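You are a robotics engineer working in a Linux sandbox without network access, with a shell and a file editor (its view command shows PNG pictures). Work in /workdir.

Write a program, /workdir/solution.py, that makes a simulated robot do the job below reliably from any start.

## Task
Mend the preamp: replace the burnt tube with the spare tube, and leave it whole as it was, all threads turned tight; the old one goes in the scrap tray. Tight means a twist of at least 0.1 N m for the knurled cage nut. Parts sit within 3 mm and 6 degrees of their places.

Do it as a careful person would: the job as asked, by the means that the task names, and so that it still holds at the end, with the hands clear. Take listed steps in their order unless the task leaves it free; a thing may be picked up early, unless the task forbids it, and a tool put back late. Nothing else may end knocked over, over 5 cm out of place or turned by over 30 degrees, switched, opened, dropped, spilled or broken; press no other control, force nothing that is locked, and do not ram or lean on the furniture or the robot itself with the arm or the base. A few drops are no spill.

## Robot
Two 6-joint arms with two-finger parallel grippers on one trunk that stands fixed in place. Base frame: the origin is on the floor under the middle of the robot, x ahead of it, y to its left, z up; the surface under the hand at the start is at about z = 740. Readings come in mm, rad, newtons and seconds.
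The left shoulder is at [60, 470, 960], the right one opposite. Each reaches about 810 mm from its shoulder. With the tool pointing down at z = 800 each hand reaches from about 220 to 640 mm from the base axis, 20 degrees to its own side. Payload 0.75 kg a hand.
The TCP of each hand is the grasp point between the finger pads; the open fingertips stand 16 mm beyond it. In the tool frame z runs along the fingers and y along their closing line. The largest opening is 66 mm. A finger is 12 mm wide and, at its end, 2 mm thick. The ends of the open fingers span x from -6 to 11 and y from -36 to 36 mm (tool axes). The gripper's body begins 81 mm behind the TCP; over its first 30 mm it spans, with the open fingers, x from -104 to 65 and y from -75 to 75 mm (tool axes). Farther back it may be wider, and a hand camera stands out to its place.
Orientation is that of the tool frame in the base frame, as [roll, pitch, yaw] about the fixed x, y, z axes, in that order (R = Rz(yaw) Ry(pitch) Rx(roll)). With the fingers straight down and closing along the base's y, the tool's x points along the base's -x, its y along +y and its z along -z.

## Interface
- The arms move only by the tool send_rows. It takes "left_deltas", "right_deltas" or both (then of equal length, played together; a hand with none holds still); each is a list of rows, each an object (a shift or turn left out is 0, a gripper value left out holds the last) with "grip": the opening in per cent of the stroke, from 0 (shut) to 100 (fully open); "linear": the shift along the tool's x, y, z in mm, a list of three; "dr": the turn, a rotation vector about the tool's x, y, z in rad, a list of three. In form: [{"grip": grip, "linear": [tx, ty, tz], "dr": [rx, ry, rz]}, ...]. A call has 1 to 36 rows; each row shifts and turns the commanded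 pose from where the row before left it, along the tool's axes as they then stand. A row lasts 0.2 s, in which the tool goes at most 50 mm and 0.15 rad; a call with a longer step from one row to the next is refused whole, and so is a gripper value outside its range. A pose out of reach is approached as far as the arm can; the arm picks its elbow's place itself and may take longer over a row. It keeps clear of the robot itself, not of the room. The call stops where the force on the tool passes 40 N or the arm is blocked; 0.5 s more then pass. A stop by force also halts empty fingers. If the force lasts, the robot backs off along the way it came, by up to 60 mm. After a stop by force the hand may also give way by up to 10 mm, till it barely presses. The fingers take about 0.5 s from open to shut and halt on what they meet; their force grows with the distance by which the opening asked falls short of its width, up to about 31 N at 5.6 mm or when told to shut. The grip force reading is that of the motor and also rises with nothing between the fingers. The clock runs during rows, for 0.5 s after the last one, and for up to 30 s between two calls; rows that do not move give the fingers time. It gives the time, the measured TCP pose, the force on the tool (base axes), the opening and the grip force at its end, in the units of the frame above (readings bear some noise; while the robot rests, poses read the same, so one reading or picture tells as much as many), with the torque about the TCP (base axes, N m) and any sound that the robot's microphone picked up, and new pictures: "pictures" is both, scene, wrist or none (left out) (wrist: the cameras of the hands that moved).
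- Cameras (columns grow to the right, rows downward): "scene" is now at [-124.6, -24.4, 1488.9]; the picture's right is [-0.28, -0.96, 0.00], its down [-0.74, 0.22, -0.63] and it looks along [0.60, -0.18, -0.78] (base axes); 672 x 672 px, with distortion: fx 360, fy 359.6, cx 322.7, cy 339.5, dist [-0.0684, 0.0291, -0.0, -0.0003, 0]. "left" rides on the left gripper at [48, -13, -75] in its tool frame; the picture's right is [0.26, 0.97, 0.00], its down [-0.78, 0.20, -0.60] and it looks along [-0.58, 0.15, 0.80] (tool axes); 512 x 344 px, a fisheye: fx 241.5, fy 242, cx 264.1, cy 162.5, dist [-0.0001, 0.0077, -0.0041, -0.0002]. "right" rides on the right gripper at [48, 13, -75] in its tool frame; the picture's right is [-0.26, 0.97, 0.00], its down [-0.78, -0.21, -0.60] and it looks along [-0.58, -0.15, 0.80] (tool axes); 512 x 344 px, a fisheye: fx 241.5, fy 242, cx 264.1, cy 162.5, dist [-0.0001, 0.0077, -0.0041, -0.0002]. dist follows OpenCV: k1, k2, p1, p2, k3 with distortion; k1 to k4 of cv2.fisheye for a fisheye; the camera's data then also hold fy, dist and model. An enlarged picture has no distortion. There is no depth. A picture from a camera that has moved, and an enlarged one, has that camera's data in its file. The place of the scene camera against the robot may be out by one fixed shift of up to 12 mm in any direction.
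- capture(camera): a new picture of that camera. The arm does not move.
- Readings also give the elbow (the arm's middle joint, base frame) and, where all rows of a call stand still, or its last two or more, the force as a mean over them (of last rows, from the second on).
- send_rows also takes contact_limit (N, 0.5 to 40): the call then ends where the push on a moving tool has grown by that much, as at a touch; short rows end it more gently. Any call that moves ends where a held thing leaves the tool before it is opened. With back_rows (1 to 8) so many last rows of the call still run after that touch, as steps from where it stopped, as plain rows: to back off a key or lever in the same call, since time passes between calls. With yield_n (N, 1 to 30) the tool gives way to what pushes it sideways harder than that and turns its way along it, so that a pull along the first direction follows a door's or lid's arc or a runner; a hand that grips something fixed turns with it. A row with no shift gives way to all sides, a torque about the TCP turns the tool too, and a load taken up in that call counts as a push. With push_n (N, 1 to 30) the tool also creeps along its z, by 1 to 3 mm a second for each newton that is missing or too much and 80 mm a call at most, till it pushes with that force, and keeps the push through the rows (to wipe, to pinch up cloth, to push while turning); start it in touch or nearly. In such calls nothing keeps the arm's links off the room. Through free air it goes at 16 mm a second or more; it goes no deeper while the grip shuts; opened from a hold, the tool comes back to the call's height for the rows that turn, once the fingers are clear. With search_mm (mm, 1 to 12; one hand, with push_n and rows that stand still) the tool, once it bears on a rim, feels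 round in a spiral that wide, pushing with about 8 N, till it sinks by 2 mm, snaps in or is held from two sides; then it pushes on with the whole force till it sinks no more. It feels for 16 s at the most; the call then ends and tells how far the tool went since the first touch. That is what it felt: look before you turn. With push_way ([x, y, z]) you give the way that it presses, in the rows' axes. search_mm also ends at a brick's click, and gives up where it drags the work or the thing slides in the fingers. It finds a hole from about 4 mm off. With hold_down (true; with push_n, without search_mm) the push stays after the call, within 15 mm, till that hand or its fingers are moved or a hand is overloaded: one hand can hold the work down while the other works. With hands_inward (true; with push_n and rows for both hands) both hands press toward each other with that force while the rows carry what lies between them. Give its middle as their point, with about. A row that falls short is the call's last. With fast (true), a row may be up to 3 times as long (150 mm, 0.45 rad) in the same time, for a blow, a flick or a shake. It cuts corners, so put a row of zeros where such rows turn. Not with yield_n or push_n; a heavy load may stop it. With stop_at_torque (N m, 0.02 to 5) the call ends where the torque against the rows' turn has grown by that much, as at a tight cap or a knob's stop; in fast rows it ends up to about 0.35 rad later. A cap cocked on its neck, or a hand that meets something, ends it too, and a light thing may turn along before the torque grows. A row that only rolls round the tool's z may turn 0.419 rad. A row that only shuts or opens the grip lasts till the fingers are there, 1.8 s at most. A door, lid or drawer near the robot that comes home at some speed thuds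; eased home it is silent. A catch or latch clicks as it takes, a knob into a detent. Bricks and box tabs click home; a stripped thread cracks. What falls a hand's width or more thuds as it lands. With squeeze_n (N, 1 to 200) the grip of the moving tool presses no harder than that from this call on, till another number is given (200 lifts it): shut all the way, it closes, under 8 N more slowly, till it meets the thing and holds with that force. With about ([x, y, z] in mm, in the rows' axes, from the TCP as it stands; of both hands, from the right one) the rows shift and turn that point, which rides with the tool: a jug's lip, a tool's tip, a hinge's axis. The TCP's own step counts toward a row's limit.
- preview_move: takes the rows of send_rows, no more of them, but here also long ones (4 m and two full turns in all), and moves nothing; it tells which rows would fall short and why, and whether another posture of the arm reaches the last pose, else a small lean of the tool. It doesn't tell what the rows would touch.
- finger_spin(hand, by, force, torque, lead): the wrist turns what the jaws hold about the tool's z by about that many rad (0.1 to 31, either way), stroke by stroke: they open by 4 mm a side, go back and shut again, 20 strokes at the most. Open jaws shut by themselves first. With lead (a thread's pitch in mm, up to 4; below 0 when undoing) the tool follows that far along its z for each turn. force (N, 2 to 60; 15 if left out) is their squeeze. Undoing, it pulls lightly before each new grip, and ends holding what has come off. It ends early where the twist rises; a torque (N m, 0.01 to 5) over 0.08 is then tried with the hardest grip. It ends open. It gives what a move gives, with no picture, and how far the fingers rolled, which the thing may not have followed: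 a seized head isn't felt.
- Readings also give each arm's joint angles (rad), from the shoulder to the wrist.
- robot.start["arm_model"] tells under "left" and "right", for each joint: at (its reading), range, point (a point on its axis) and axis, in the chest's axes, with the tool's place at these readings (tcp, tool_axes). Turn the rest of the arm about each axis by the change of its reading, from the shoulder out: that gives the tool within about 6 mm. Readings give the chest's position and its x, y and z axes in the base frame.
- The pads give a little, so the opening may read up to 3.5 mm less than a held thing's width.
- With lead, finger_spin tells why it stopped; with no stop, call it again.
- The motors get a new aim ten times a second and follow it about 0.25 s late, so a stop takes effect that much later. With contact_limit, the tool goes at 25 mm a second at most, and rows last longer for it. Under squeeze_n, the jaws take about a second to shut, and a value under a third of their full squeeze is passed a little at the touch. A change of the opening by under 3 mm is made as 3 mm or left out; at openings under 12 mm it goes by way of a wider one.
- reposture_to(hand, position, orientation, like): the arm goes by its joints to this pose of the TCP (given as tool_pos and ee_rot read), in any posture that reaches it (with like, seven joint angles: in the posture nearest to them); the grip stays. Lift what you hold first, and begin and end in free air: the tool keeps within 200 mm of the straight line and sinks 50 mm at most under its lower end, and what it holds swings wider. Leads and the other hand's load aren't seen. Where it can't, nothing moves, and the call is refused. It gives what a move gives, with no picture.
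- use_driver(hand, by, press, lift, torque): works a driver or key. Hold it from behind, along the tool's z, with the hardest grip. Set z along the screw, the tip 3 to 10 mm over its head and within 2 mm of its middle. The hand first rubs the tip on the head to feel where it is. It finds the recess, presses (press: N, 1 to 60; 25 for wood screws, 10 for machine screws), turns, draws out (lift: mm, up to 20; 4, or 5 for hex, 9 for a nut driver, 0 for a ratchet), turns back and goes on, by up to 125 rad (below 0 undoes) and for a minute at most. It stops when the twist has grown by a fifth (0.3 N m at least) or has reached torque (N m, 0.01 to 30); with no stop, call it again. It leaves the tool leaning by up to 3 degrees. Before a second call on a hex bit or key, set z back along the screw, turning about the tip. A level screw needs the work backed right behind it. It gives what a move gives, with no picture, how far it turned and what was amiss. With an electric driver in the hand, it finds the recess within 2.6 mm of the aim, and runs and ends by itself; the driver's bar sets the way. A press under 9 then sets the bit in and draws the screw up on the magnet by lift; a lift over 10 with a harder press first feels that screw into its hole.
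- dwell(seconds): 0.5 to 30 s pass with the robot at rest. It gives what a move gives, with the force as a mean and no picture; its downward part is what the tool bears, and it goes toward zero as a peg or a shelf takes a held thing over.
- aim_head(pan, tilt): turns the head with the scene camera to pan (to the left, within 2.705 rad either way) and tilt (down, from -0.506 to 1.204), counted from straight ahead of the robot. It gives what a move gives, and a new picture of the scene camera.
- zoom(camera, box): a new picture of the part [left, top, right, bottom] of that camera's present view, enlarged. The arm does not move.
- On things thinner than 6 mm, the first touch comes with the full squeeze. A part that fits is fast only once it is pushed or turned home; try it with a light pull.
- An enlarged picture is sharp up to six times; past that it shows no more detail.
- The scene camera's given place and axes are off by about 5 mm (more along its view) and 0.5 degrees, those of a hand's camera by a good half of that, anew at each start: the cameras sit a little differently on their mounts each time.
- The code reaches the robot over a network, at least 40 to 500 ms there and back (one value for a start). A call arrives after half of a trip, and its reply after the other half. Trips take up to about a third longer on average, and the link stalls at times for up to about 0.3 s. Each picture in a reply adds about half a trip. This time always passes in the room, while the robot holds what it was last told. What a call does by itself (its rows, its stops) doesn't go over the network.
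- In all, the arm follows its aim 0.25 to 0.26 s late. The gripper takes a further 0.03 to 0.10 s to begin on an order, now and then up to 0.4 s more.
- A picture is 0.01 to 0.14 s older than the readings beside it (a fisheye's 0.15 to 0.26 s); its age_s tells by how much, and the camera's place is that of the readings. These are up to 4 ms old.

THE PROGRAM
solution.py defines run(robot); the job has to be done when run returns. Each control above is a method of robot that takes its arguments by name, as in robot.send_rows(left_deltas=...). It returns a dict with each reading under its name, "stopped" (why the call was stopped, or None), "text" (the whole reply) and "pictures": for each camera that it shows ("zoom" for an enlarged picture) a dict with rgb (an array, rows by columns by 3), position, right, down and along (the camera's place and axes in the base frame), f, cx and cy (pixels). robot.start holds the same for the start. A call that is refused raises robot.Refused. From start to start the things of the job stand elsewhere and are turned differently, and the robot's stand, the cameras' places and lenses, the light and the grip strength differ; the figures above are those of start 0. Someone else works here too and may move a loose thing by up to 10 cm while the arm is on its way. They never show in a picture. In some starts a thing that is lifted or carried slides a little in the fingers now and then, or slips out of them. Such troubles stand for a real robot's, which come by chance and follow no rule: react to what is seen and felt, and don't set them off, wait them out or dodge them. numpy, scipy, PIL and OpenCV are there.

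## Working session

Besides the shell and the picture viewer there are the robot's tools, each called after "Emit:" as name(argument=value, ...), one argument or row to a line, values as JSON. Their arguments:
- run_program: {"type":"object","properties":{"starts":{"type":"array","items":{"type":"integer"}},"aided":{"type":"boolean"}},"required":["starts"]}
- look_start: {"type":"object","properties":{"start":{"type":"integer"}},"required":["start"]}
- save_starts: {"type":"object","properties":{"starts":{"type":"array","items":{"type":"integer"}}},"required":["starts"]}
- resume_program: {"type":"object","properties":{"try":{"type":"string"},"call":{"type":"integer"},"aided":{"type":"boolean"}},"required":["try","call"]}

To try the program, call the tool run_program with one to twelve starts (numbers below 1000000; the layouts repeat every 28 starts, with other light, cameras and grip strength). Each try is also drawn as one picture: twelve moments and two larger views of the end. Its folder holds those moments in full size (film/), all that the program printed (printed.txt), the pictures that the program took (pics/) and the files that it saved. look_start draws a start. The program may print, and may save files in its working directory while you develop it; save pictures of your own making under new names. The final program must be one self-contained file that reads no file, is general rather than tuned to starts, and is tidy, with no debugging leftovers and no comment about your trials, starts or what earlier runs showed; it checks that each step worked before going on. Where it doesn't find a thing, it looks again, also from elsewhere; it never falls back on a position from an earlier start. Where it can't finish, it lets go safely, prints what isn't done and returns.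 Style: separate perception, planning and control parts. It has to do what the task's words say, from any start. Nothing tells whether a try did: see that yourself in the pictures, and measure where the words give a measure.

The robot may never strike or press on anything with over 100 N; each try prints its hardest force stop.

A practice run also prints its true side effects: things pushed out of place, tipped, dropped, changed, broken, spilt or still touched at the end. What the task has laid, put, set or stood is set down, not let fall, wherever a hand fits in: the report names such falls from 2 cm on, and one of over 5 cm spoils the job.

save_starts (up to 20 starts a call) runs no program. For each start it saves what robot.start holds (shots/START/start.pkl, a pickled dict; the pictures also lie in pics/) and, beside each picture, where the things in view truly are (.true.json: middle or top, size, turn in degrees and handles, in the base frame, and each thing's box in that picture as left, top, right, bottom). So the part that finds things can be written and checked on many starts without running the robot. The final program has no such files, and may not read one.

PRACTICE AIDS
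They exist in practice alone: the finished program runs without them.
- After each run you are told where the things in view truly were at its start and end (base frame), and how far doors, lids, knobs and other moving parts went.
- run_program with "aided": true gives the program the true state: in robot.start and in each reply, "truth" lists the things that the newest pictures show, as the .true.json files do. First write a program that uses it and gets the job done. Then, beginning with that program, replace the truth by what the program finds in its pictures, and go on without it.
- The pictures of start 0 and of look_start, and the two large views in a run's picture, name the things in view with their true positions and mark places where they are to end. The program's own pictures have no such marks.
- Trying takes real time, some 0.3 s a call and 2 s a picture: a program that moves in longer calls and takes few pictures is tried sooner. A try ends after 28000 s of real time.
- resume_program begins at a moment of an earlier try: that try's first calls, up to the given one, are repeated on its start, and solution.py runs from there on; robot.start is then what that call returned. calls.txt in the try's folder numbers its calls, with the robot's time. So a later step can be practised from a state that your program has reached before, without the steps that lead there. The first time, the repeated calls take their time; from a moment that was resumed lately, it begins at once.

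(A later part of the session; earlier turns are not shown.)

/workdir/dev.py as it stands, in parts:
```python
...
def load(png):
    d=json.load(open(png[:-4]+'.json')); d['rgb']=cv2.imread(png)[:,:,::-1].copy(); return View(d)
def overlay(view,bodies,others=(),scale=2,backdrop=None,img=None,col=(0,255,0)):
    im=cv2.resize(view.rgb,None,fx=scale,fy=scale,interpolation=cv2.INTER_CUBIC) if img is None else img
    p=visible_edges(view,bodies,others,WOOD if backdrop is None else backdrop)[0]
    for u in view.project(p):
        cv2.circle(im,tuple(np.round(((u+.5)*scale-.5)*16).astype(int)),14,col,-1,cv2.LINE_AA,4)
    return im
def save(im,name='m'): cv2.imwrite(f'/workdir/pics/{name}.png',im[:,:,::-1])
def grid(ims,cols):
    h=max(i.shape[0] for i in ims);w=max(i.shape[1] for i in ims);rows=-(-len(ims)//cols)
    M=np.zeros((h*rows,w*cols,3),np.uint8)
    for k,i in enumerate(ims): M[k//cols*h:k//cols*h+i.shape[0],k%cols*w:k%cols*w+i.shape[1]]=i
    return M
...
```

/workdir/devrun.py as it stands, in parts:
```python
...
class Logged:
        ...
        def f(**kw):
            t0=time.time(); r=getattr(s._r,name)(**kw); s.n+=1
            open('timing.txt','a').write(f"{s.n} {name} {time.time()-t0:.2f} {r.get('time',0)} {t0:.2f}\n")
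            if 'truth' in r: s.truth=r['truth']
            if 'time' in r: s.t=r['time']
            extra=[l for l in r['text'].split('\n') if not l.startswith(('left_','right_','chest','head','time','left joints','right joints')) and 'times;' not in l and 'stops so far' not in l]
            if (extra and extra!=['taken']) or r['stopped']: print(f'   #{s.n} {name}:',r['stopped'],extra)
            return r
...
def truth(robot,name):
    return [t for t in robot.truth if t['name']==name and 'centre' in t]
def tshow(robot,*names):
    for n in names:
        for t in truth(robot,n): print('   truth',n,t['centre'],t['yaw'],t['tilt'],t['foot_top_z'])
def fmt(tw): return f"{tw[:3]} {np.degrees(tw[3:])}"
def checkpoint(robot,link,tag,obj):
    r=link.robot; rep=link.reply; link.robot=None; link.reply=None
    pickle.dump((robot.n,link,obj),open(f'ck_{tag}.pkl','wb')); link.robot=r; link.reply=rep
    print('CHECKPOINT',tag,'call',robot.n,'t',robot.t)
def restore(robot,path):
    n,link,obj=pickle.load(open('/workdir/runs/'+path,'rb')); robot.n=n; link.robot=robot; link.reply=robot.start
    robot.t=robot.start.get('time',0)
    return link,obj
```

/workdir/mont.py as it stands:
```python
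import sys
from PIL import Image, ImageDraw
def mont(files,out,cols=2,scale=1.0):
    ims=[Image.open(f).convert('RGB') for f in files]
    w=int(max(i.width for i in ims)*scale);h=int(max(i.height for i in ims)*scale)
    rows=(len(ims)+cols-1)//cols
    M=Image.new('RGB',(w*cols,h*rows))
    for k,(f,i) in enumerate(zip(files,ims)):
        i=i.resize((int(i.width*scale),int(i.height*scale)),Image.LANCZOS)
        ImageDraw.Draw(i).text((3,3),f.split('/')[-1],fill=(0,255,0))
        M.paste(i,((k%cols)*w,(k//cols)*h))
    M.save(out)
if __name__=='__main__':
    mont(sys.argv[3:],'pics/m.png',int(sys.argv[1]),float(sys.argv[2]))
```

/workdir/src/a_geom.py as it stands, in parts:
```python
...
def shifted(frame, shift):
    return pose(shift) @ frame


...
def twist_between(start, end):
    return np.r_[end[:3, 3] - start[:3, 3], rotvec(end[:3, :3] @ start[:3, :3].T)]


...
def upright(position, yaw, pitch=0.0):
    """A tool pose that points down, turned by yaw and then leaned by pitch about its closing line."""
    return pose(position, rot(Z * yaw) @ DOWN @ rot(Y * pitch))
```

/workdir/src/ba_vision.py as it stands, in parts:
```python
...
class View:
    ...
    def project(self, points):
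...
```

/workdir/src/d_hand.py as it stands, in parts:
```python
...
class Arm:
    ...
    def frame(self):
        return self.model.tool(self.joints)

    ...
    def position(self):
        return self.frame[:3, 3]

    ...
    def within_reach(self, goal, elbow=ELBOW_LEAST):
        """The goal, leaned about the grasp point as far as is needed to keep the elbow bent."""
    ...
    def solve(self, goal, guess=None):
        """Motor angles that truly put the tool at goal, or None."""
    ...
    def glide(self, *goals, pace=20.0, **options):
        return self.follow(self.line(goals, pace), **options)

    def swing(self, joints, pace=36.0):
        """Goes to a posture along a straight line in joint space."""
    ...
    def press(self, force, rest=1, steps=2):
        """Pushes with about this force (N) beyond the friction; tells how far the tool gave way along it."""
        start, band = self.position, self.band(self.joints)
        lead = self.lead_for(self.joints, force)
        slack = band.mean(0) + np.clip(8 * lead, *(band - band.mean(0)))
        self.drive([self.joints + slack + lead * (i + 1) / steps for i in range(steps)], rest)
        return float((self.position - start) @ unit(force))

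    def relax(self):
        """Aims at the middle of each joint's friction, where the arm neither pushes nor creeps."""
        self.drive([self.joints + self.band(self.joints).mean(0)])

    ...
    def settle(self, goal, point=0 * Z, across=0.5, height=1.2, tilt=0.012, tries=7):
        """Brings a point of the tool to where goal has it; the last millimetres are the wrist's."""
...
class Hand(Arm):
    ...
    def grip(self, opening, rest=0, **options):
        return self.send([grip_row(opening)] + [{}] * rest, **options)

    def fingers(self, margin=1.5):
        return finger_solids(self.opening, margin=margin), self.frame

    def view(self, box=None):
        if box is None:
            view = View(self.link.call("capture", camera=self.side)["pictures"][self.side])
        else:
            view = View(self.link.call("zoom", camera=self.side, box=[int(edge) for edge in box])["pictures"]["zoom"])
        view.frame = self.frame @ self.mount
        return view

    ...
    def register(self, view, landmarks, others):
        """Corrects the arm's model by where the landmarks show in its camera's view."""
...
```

View /workdir/pics/m.png

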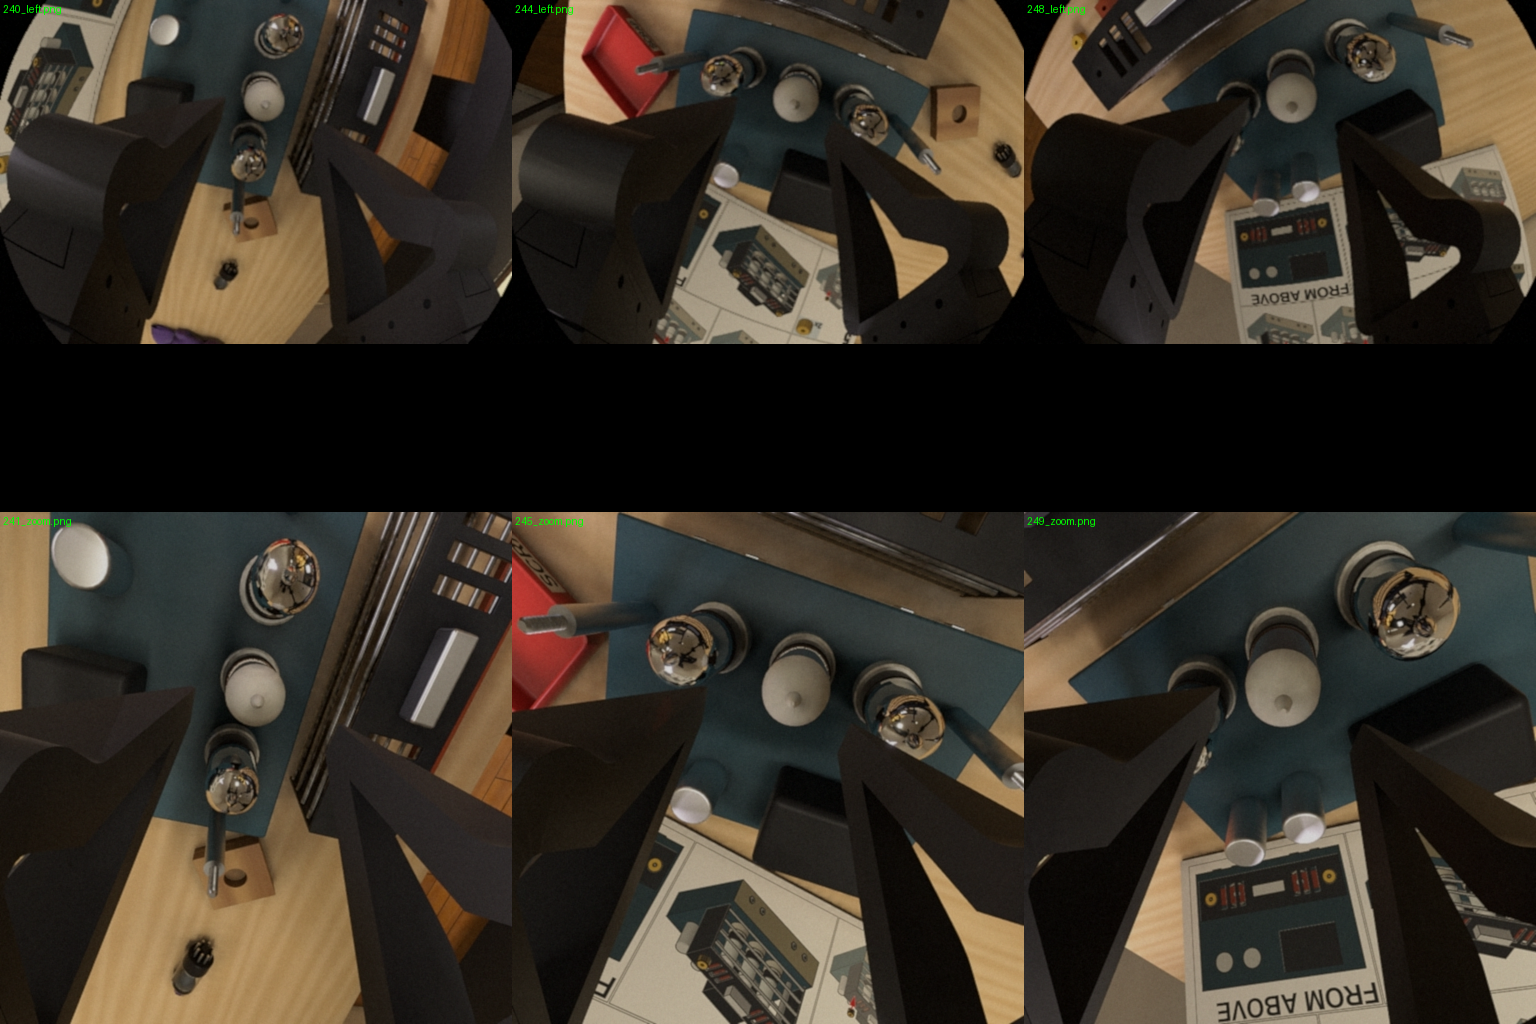

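```bash
cd /workdir && python3 mont.py 3 1 runs/018_start2/pics/{187_zoom,205_zoom,214_zoom,236_zoom,252_zoom}.png runs/018_start2/pics/196_left.png; cp pics/m.png pics/m1.png;  python3 mont.py 3 1 runs/018_start2/pics/{192,194,196,223,225,227}_left.png; cat runs/018_start2/timing.txt | head -80
```

```text
148 send_rows 0.36 242.2 1798123893.90
149 send_rows 1.57 245.6 1798123894.28
150 send_rows 0.76 246.5 1798123895.85
151 capture 0.80 0 1798123896.61
152 send_rows 0.76 248.1 1798123897.52
153 send_rows 0.41 248.8 1798123898.28
154 capture 0.74 0 1798123898.69
155 zoom 0.74 0 1798123899.52
156 send_rows 1.03 250.6 1798123900.27
157 send_rows 1.10 251.4 1798123901.31
158 capture 0.80 0 1798123902.41
159 send_rows 1.12 252.5 1798123903.28
160 capture 0.74 0 1798123904.41
161 send_rows 1.75 254.1 1798123905.21
162 capture 0.72 0 1798123906.96
163 send_rows 2.25 257.1 1798123907.75
164 capture 0.73 0 1798123910.00
165 send_rows 2.59 260.6 1798123910.81
166 send_rows 1.34 262.2 1798123913.41
167 send_rows 0.55 263.0 1798123914.75
168 send_rows 0.54 264.0 1798123915.29
169 send_rows 0.52 265.2 1798123915.84
170 send_rows 0.40 265.9 1798123916.37
171 capture 0.68 0 1798123916.77
172 zoom 0.65 0 1798123917.50
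173 send_rows 0.68 267.4 1798123918.16
174 send_rows 0.43 268.4 1798123918.84
175 send_rows 0.65 269.8 1798123919.28
176 send_rows 0.36 270.6 1798123919.93
177 capture 0.75 0 1798123920.29
178 send_rows 0.66 272.1 1798123921.08
179 send_rows 0.34 272.9 1798123921.74
180 capture 0.69 0 1798123922.09
181 zoom 0.60 0 1798123922.82
182 send_rows 0.99 274.9 1798123923.43
183 send_rows 0.78 275.9 1798123924.42
184 send_rows 0.44 276.9 1798123925.20
185 send_rows 0.41 277.9 1798123925.64
186 send_rows 0.35 278.7 1798123926.06
187 capture 0.71 0 1798123926.41
188 send_rows 0.68 279.8 1798123927.16
189 capture 0.68 0 1798123927.84
190 send_rows 1.18 281.4 1798123928.56
191 capture 0.70 0 1798123929.74
192 send_rows 0.77 282.8 1798123930.48
193 capture 0.66 0 1798123931.25
194 send_rows 2.51 286.9 1798123931.95
195 send_rows 1.23 288.5 1798123934.47
196 send_rows 0.59 289.3 1798123935.70
197 send_rows 0.55 290.3 1798123936.29
198 send_rows 0.80 291.3 1798123936.85
199 send_rows 0.45 292.0 1798123937.65
200 capture 0.71 0 1798123938.10
201 zoom 0.66 0 1798123938.83
202 send_rows 0.96 294.1 1798123939.51
203 send_rows 0.79 295.7 1798123940.48
204 send_rows 0.35 296.5 1798123941.27
205 capture 0.67 0 1798123941.61
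206 zoom 0.68 0 1798123942.32
207 send_rows 1.42 299.9 1798123943.01
208 send_rows 0.34 300.7 1798123944.43
209 capture 0.73 0 1798123944.78
210 zoom 0.64 0 1798123945.54
211 send_rows 1.01 303.0 1798123946.19
212 send_rows 0.35 303.7 1798123947.20
213 capture 0.69 0 1798123947.55
214 zoom 0.67 0 1798123948.27
215 send_rows 1.23 306.8 1798123948.95
216 zoom 1.03 0 1798123950.18
```

View /workdir/pics/m1.png

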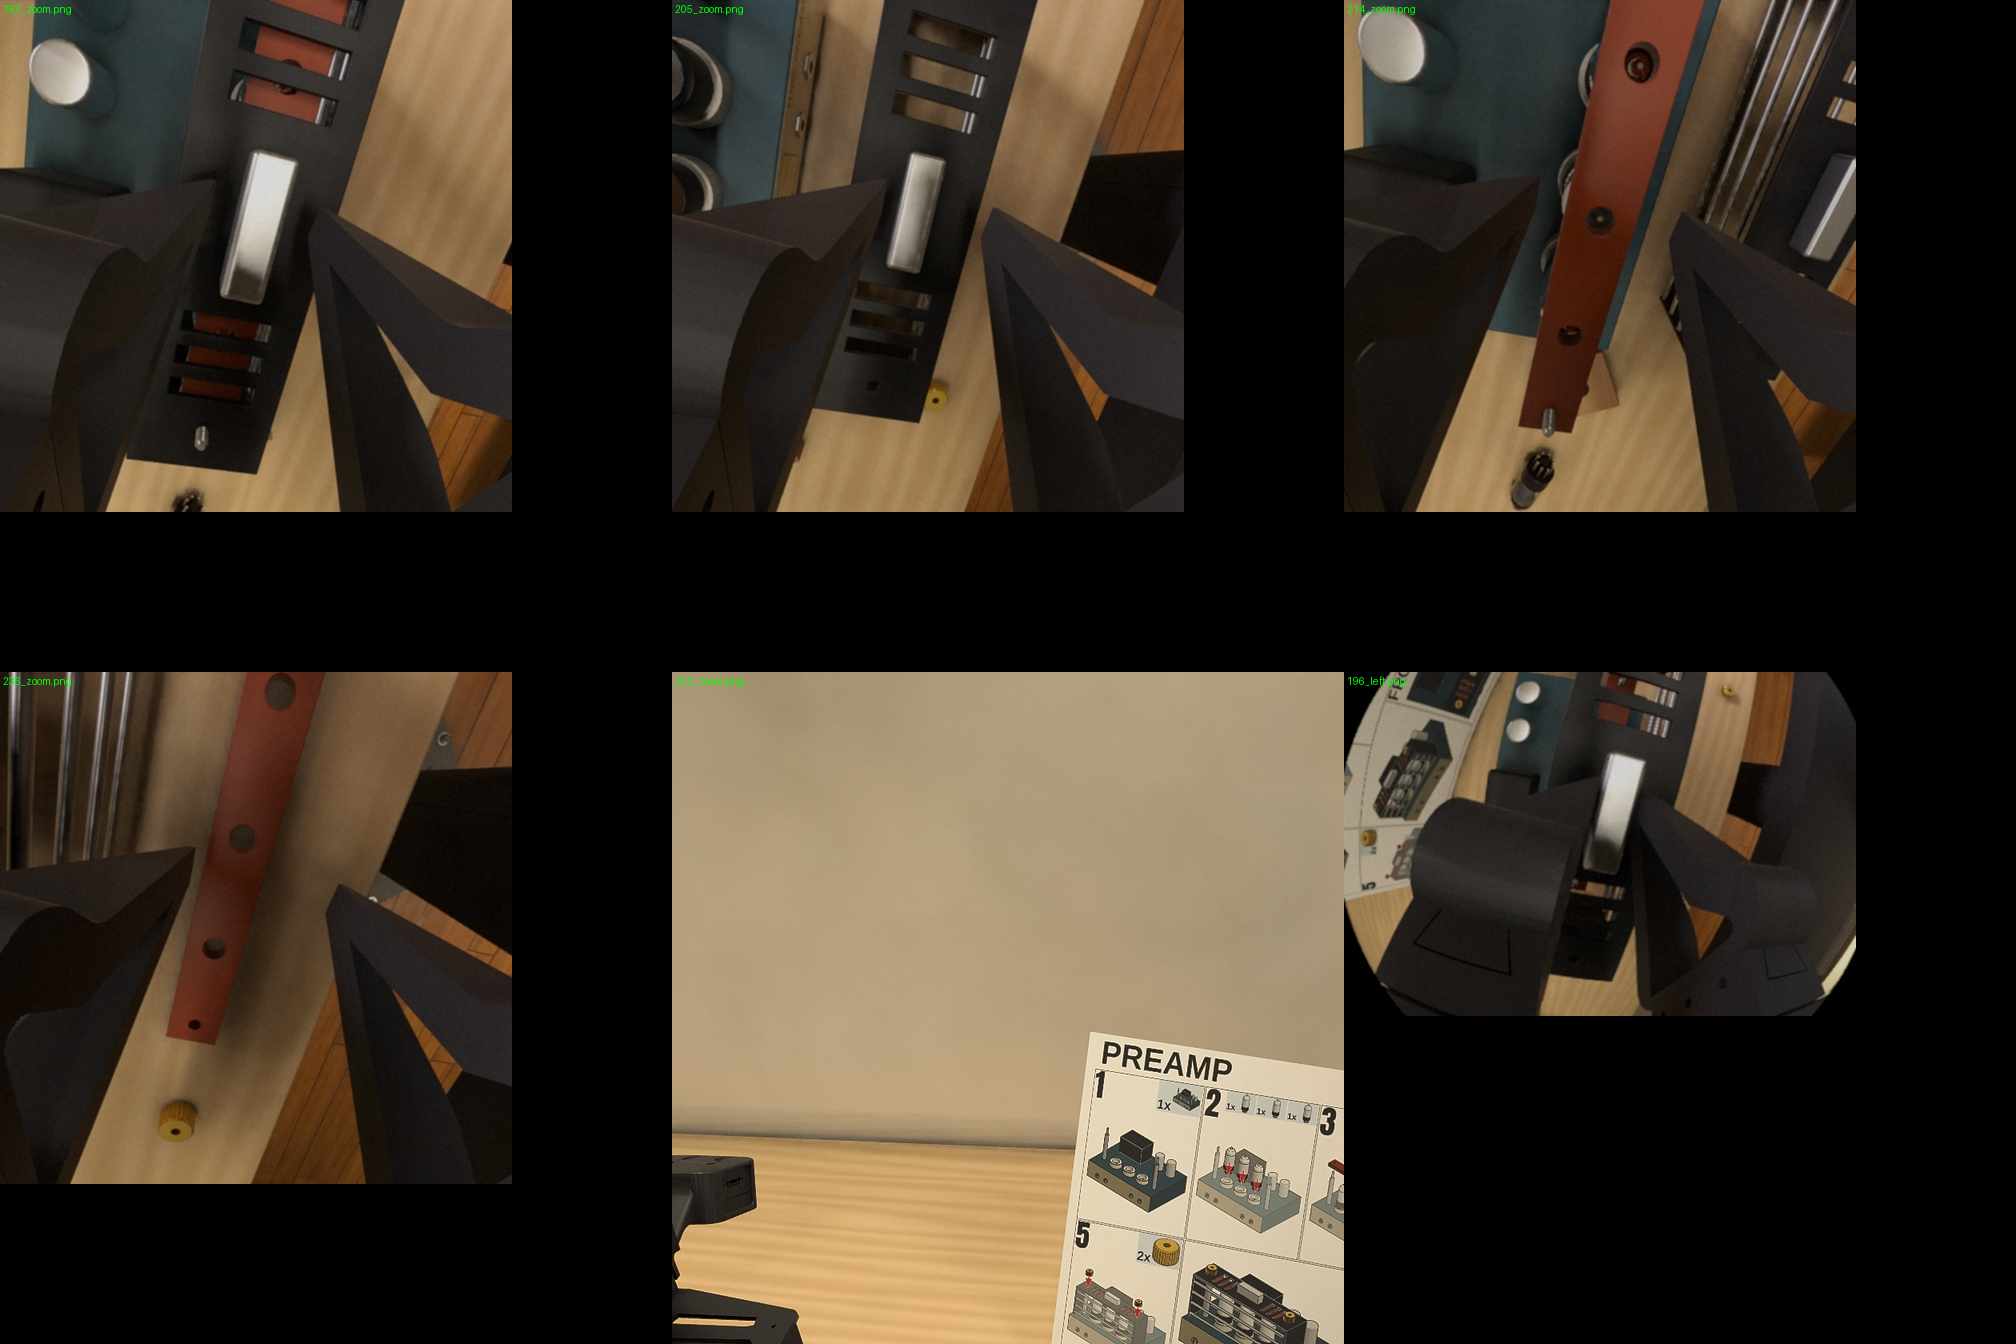

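View /workdir/pics/m.png

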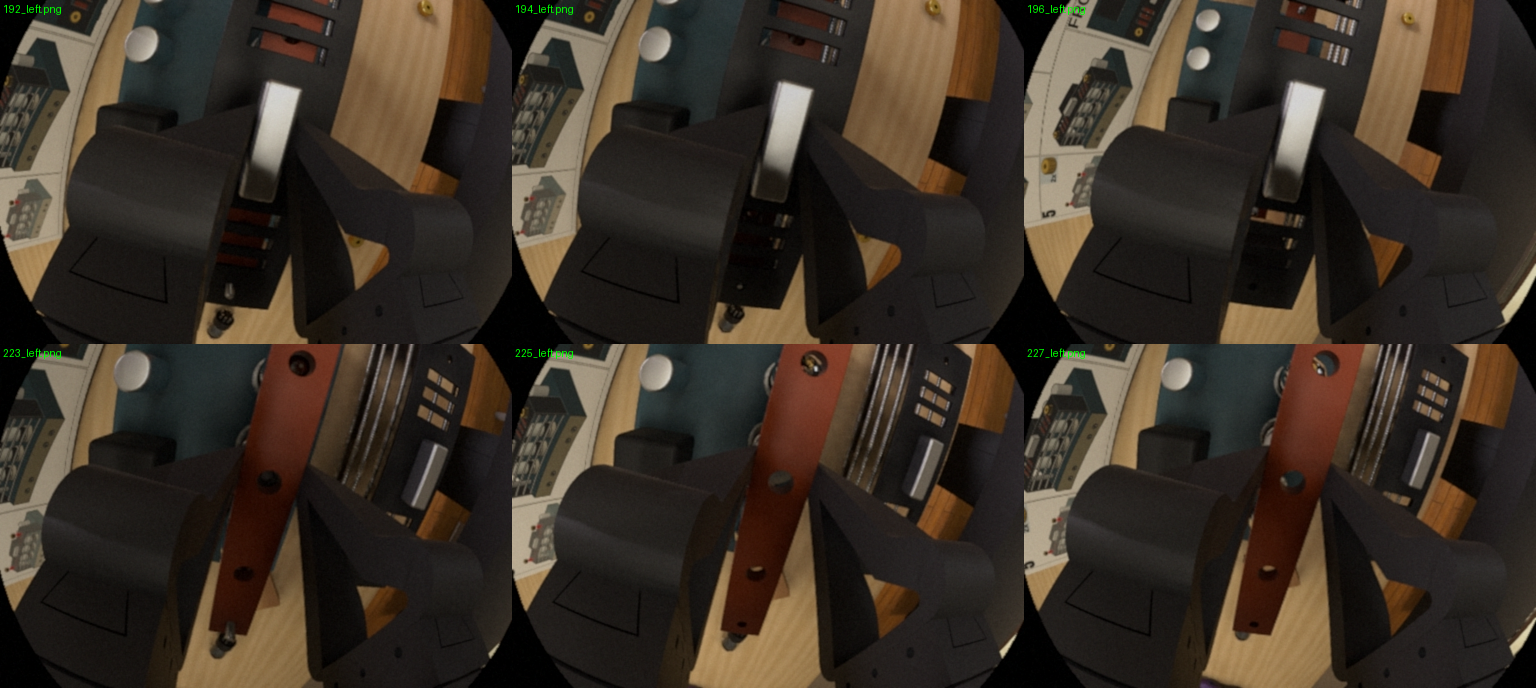

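```bash
cd /workdir && cat > solution.py <<'EOF'
import sys; sys.path.insert(0,'/workdir')
from devrun import *
def run(robot):
    robot=Logged(robot); link,(marks,cage,bar)=restore(robot,'018_start2/ck_open.pkl'); L,R=link.hands
    ch=marks[0]; P=ch.frame; c=P[:3,3]
    for t in robot.truth: print(t)
    def look(H,extra=(),box=None):
        v=H.view(); b=H.frame; f=H.register(v,[m.body for m in marks],[m.body for m in extra]); print('look',robot.n,f.count,round(f.support,2),fmt(twist_between(b,H.frame)))
        cv2.imwrite(f'look{robot.n:03}.jpg',overlay(v,[m.body for m in marks+list(extra)],[H.fingers()])[:,:,::-1]); pickle.dump(v,open(f'view{robot.n:03}.pkl','wb')); return v
    def zoom(H,p,half):
        v=H.view() if 0 else None
        vv=copy.copy(H.last); vv.frame=H.frame@H.mount; u=vv.project(np.array(p,float)); u=np.clip(u,half,[512-half,344-half])
        v=H.view((u[0]-half,u[1]-half,u[0]+half,u[1]+half)); pickle.dump(v,open(f'view{robot.n:03}.pkl','wb')); print('zoom',robot.n); return v
    def home(H): H.swing(H.solve(upright((280,330*H.sign,1050),0)))
    H=R
    G=upright(c+Z*115,-90*DEG,0)
    print(H.solve(G),H.within_reach(G))
    G=H.within_reach(G)
    H.grip(42); H.swing(H.solve(shifted(G,Z*80))); H.relax(); H.last=look(H,[cage]); H.glide(shifted(G,Z*40),pace=12); H.relax(); look(H,[cage]); zoom(H,c+Z*90,70)
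    H.glide(G,pace=5); print('settle',fmt(H.settle(G,tries=3))); H.relax(); look(H,[cage])
    H.grip(0,squeeze_n=20); print('grip',H.opening,H.squeeze); look(H,[cage])
    z0=H.position
    for F in (5,10,15,20,25):
        d=H.press(Z*F,rest=2); print('pull',F,round(d,2),H.position-z0,H.force,H.opening); look(H,[cage]); tshow(robot,'burnt tube','preamp')
        if H.position[2]-z0[2]>16: break
    H.glide(shifted(G,Z*110),pace=10); H.relax(); look(H,[cage]); tshow(robot,'burnt tube','preamp')
    checkpoint(robot,link,'pulled',(marks,cage,bar))
    H.swing(H.solve(upright((400,-120,1000),0)))
    H=L
    H.grip(66)
    for yaw,pitch,dz in ((90,25,150),(0,0,130),(60,25,175)):
        H.swing(H.solve(upright(c+Z*200,yaw*DEG,pitch*DEG))); H.relax(); H.last=look(H,[cage])
        H.glide(upright(c+Z*max(dz,150),yaw*DEG,pitch*DEG)); H.relax(); look(H,[cage]); zoom(H,c+Z*58,32)
    H.glide(upright(c+Z*220,60*DEG,25*DEG))
    for name in ('tube stand','spare tube'):
        t=truth(robot,name)[0]; p=np.array(t['centre'])
        for yaw,pitch in ((0,15),(90,15),(-70,0)):
            H.swing(H.solve(upright(p+Z*60,yaw*DEG,pitch*DEG))); H.relax(); H.last=look(H); zoom(H,p,60)
        H.glide(upright(p+Z*160,0,0))
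    checkpoint(robot,link,'seen',(marks,cage,bar))
EOF
python3 - <<'EOF'
import json,glob
for n in range(14):
    d=json.load(open(glob.glob(f'/workdir/shots/{n}/pics/*scene*.true.json')[0]))
    d=d if isinstance(d,list) else d.get('things',d)
    if n==2: print([t['name'] for t in d])
    print(n,[(t['name'],t.get('centre'),t.get('yaw')) for t in d if any(k in t['name'] for k in ('spare','stand','tray')) and 'centre' in t])
EOF
```

```text
0 [('spare tube', [206.0, 57.0, 754.0], 8.0), ('scrap tray', [463.0, -255.0, 753.0], -96.0), ('tube stand', [429.0, 227.0, 749.0], -117.0)]
1 [('spare tube', [347.0, 368.0, 754.0], -138.0), ('tube stand', [418.0, 239.0, 749.0], -53.0), ('scrap tray', [455.0, -174.0, 753.0], -77.0)]
['clamp bar', 'tube cage', 'left tube', 'spare tube', 'right tube', 'knurled cage nut', 'knurled cage nut', 'burnt tube', 'scrap tray', 'tube stand', 'scrap tray', 'tube preamp']
2 [('spare tube', [441.0, 367.0, 754.0], 161.0), ('tube stand', [424.0, 235.0, 749.0], -60.0), ('scrap tray', [490.0, -153.0, 753.0], -123.0)]
3 [('spare tube', [347.0, 63.0, 754.0], -9.0), ('scrap tray', [424.0, -205.0, 753.0], -52.0), ('tube stand', [298.0, 246.0, 749.0], -87.0)]
4 [('spare tube', [543.0, 279.0, 754.0], 82.0), ('scrap tray', [383.0, -178.0, 753.0], -68.0), ('tube stand', [309.0, 214.0, 749.0], -88.0)]
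5 [('spare tube', [298.0, 188.0, 754.0], -137.0), ('scrap tray', [410.0, -167.0, 753.0], -86.0), ('tube stand', [421.0, 244.0, 749.0], -77.0)]
6 [('spare tube', [301.0, -60.0, 754.0], -73.0), ('scrap tray', [430.0, -237.0, 753.0], -85.0), ('tube stand', [430.0, 232.0, 749.0], -105.0)]
7 [('spare tube', [325.0, 94.0, 754.0], 169.0), ('tube stand', [348.0, 245.0, 749.0], -67.0), ('scrap tray', [412.0, -220.0, 753.0], -93.0)]
8 [('spare tube', [368.0, 334.0, 754.0], 16.0), ('tube stand', [488.0, 321.0, 749.0], -52.0), ('scrap tray', [588.0, -146.0, 753.0], -74.0)]
9 [('spare tube', [351.0, 93.0, 754.0], -54.0), ('scrap tray', [401.0, -108.0, 753.0], -129.0), ('tube stand', [330.0, 312.0, 749.0], -103.0)]
10 [('spare tube', [414.0, 244.0, 754.0], 113.0), ('scrap tray', [363.0, -147.0, 753.0], -179.0), ('tube stand', [418.0, 342.0, 749.0], -71.0)]
11 [('spare tube', [252.0, 81.0, 754.0], 55.0), ('tube stand', [412.0, 209.0, 749.0], -89.0), ('scrap tray', [432.0, -233.0, 753.0], -92.0)]
12 [('spare tube', [316.0, 297.0, 754.0], -110.0), ('scrap tray', [460.0, -67.0, 753.0], -92.0), ('tube stand', [424.0, 347.0, 749.0], -111.0)]
13 [('spare tube', [420.0, 335.0, 754.0], 129.0), ('scrap tray', [418.0, -140.0, 753.0], -62.0), ('tube stand', [302.0, 199.0, 749.0], -91.0)]
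```

Emit:
resume_program(
  try="018_start2",
  call=216,
  aided=true,
)

```text
start 2: the program crashed; ended at 355 s after 46 calls; force stops 1, the hardest at 40 N; side effects: pa burnt is still touched; picture: runs/019_start2/film.png
truly, at the start (base frame, mm): clamp bar middle [457.0, 60.0, 868.0], turned -90.0 degrees; tube cage middle [457.0, 60.0, 841.0], turned -90.0 degrees; left tube middle [457.0, 107.0, 830.0], turned -90.0 degrees; spare tube middle [441.0, 367.0, 754.0], turned 161.0 degrees; right tube middle [457.0, 13.0, 830.0], turned -90.0 degrees; knurled cage nut middle [457.0, 148.0, 881.0], turned -90.0 degrees; knurled cage nut middle [457.0, -28.0, 881.0], turned -90.0 degrees; burnt tube middle [457.0, 60.0, 830.0], turned -90.0 degrees; scrap tray top [490.0, -153.0, 744.0], turned -123.0 degrees; tube stand middle [424.0, 235.0, 749.0], turned -60.0 degrees; scrap tray middle [490.0, -153.0, 753.0], turned -123.0 degrees; tube preamp middle [495.0, 60.0, 811.0], turned -90.0 degrees
truly, at the end (base frame, mm): clamp bar middle [295.0, 23.0, 744.0], turned -91.0 degrees; tube cage middle [368.0, 33.0, 790.0], turned -92.0 degrees; left tube middle [448.0, 117.0, 830.0], turned -89.0 degrees; spare tube middle [441.0, 367.0, 754.0], turned 161.0 degrees; right tube middle [450.0, 23.0, 830.0], turned -89.0 degrees; knurled cage nut middle [294.0, 181.0, 746.0], turned -111.0 degrees; knurled cage nut middle [290.0, -123.0, 746.0], turned -179.0 degrees; burnt tube middle [413.0, -127.0, 980.0], turned 1.0 degrees; scrap tray top [490.0, -153.0, 744.0], turned -123.0 degrees; tube stand middle [424.0, 235.0, 749.0], turned -60.0 degrees; tube preamp middle [487.0, 71.0, 811.0], turned -89.0 degrees; scrap tray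 middle [490.0, -153.0, 753.0], turned -123.0 degrees; preamp leaflet middle [736.0, 49.0, 873.0], turned -103.0 degrees
: [740.0, 766.0]}
{'name': 'tube preamp', 'centre': [494.0, 60.0, 811.0], 'size': [220.0, 156.0, 143.0], 'yaw': -90.0, 'tilt': 0, 'foot_top_z': [740.0, 883.0]}
[0.9  0.98 0.71 0.07 1.05 2.46] [[ -0.04   0.97   0.24 457.  ]
 [  0.95  -0.04   0.32  60.  ]
 [  0.32   0.24  -0.92 855.  ]
 [  0.     0.     0.     1.  ]]
look 220 171 0.78 [1.1  0.84 0.7 ] [ 0.26 -0.3   0.02]
look 223 131 0.71 [ 0.41 -0.53 -0.04] [-0.07  0.09 -0.04]
zoom 224
settle [-0.4  -1.9  -4.73] [-0.27  0.16 -0.4 ]
look 230 106 0.6 [ 0.11 -0.03  0.07] [-0.03  0.02  0.07]
grip 24.1 20.6
look 232 102 0.69 [ 0.08 -0.29 -0.01] [-0.03  0.03  0.02]
   #233 send_rows: None ['heard: pop']
pull 5 25.58 [ 2.55  6.24 25.58] [10.3 13.3 -3. ] 24.1
look 234 113 0.72 [ 0.08 -0.08 -0.15] [-0.    0.13 -0.02]
   truth burnt tube [460.0, 67.0, 856.0] -91.0 2 [816.0, 895.0]
look 237 154 0.85 [-0.39 -0.2  -0.75] [-0.04  0.23 -0.02]
   truth burnt tube [461.0, 58.0, 933.0] -92.0 5 [893.0, 973.0]
CHECKPOINT pulled call 237 t 327.2
look 242 213 0.68 [ 1.05 -0.62  0.51] [-0.17 -0.19 -0.  ]
look 245 157 0.61 [0.41 0.08 0.17] [ 0.07 -0.03  0.05]
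zoom 246
look 249 202 0.7 [0.3  0.19 0.03] [ 0.04 -0.02 -0.02]
look 252 171 0.65 [ 0.53  0.42 -0.28] [0.02 0.05 0.  ]
zoom 253
look 256 207 0.82 [ 0.22 -0.33  0.97] [-0.11 -0.07 -0.03]
look 259 186 0.76 [ 0.46 -0.25  0.7 ] [-0.08 -0.06 -0.02]
zoom 260
   #262 send_rows: stopped in row 10 (left hand): the force on the tool passed its limit at 40 N (the readings are from after the stop); the commanded pose is now the measured one ['stopped in row 10 (left hand): the force on the tool passed its limit at 40 N (the readings are from after the stop); the commanded pose is now the measured one']
Traceback (most recent call last):
  File "solution.py", line 38, in run
    H.swing(H.solve(upright(p+Z*60,yaw*DEG,pitch*DEG))); H.relax(); H.last=look(H); zoom(H,p,60)
    ~~~~~~~^^^^^^^^^^^^^^^^^^^^^^^^^^^^^^^^^^^^^^^^^^^^
  File "/workdir/src/d_hand.py", line 196, in swing
    raise Setback(f"the {self.side} arm was stopped on its way: {self.link.reply['stopped']}")
dev.Setback: the left arm was stopped on its way: stopped in row 10 (left hand): the force on the tool passed its limit at 40 N (the readings are from after the stop); the commanded pose is now the measured one
```

```bash
cd /workdir && ls runs/019_start2/pics; head -20 runs/019_start2/printed.txt; python3 mont.py 3 1 runs/019_start2/pics/*zoom.png runs/019_start2/look{230,232,234,237,245}.jpg; python3 - <<'EOF'
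from dev import *
import glob
fs=sorted(glob.glob('runs/019_start2/pics/*zoom.png'))
ims=[cv2.imread(f)[:,:,::-1] for f in fs]+[pickle.load(open(f'runs/019_start2/view{n}.pkl','rb')).rgb for n in (232,237)]
save(grid(ims,3))
EOF
```

```text
253_zoom.json
253_zoom.png
258_right.json
258_right.png
261_right.json
261_right.png
262_zoom.json
262_zoom.png
268_right.json
268_right.png
270_right.json
270_right.png
272_right.json
272_right.png
275_right.json
275_right.png
281_left.json
281_left.png
284_left.json
284_left.png
285_zoom.json
285_zoom.png
288_left.json
288_left.png
291_left.json
291_left.png
292_zoom.json
292_zoom.png
296_left.json
296_left.png
299_left.json
299_left.png
300_zoom.json
300_zoom.png
{'name': 'clamp bar', 'centre': [295.0, 23.0, 744.0], 'size': [196.0, 24.0, 9.0], 'yaw': -91.0, 'tilt': 0, 'foot_top_z': [740.0, 749.0]}
{'name': 'tube cage', 'centre': [368.0, 33.0, 790.0], 'size': [212.0, 56.0, 101.0], 'yaw': -92.0, 'tilt': 0, 'foot_top_z': [740.0, 841.0]}
{'name': 'left tube', 'centre': [457.0, 107.0, 830.0], 'size': [29.0, 29.0, 77.0], 'yaw': -90.0, 'tilt': 0, 'foot_top_z': [792.0, 869.0]}
{'name': 'spare tube', 'centre': [441.0, 367.0, 754.0], 'size': [29.0, 29.0, 77.0], 'yaw': 161.0, 'tilt': 93, 'foot_top_z': [733.0, 775.0]}
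{'name': 'right tube', 'centre': [456.0, 13.0, 830.0], 'size': [29.0, 29.0, 77.0], 'yaw': -90.0, 'tilt': 0, 'foot_top_z': [792.0, 869.0]}
{'name': 'knurled cage nut', 'centre': [294.0, 181.0, 746.0], 'size': [20.0, 19.0, 12.0], 'yaw': -111.0, 'tilt': 0, 'foot_top_z': [740.0, 752.0]}
{'name': 'knurled cage nut', 'centre': [290.0, -123.0, 746.0], 'size': [20.0, 19.0, 12.0], 'yaw': -179.0, 'tilt': 0, 'foot_top_z': [740.0, 752.0]}
{'name': 'burnt tube', 'centre': [456.0, 60.0, 830.0], 'size': [29.0, 29.0, 77.0], 'yaw': -90.0, 'tilt': 0, 'foot_top_z': [792.0, 869.0]}
{'name': 'scrap tray', 'top': [490.0, -153.0, 744.0], 'size': [124.0, 84.0], 'yaw': -123.0}
{'name': 'tube stand', 'centre': [424.0, 235.0, 749.0], 'size': [60.0, 60.0, 18.0], 'yaw': -60.0, 'tilt': 0, 'foot_top_z': [740.0, 758.0]}
{'name': 'scrap tray', 'centre': [490.0, -153.0, 753.0], 'size': [130.0, 90.0, 26.0], 'yaw': -123.0, 'tilt': 0, 'foot_top_z': [740.0, 766.0]}
{'name': 'tube preamp', 'centre': [494.0, 60.0, 811.0], 'size': [220.0, 156.0, 143.0], 'yaw': -90.0, 'tilt': 0, 'foot_top_z': [740.0, 883.0]}
[0.9  0.98 0.71 0.07 1.05 2.46] [[ -0.04   0.97   0.24 457.  ]
 [  0.95  -0.04   0.32  60.  ]
 [  0.32   0.24  -0.92 855.  ]
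 [  0.     0.     0.     1.  ]]
look 220 171 0.78 [1.1  0.84 0.7 ] [ 0.26 -0.3   0.02]
look 223 131 0.71 [ 0.41 -0.53 -0.04] [-0.07  0.09 -0.04]
zoom 224
settle [-0.4  -1.9  -4.73] [-0.27  0.16 -0.4 ]
```

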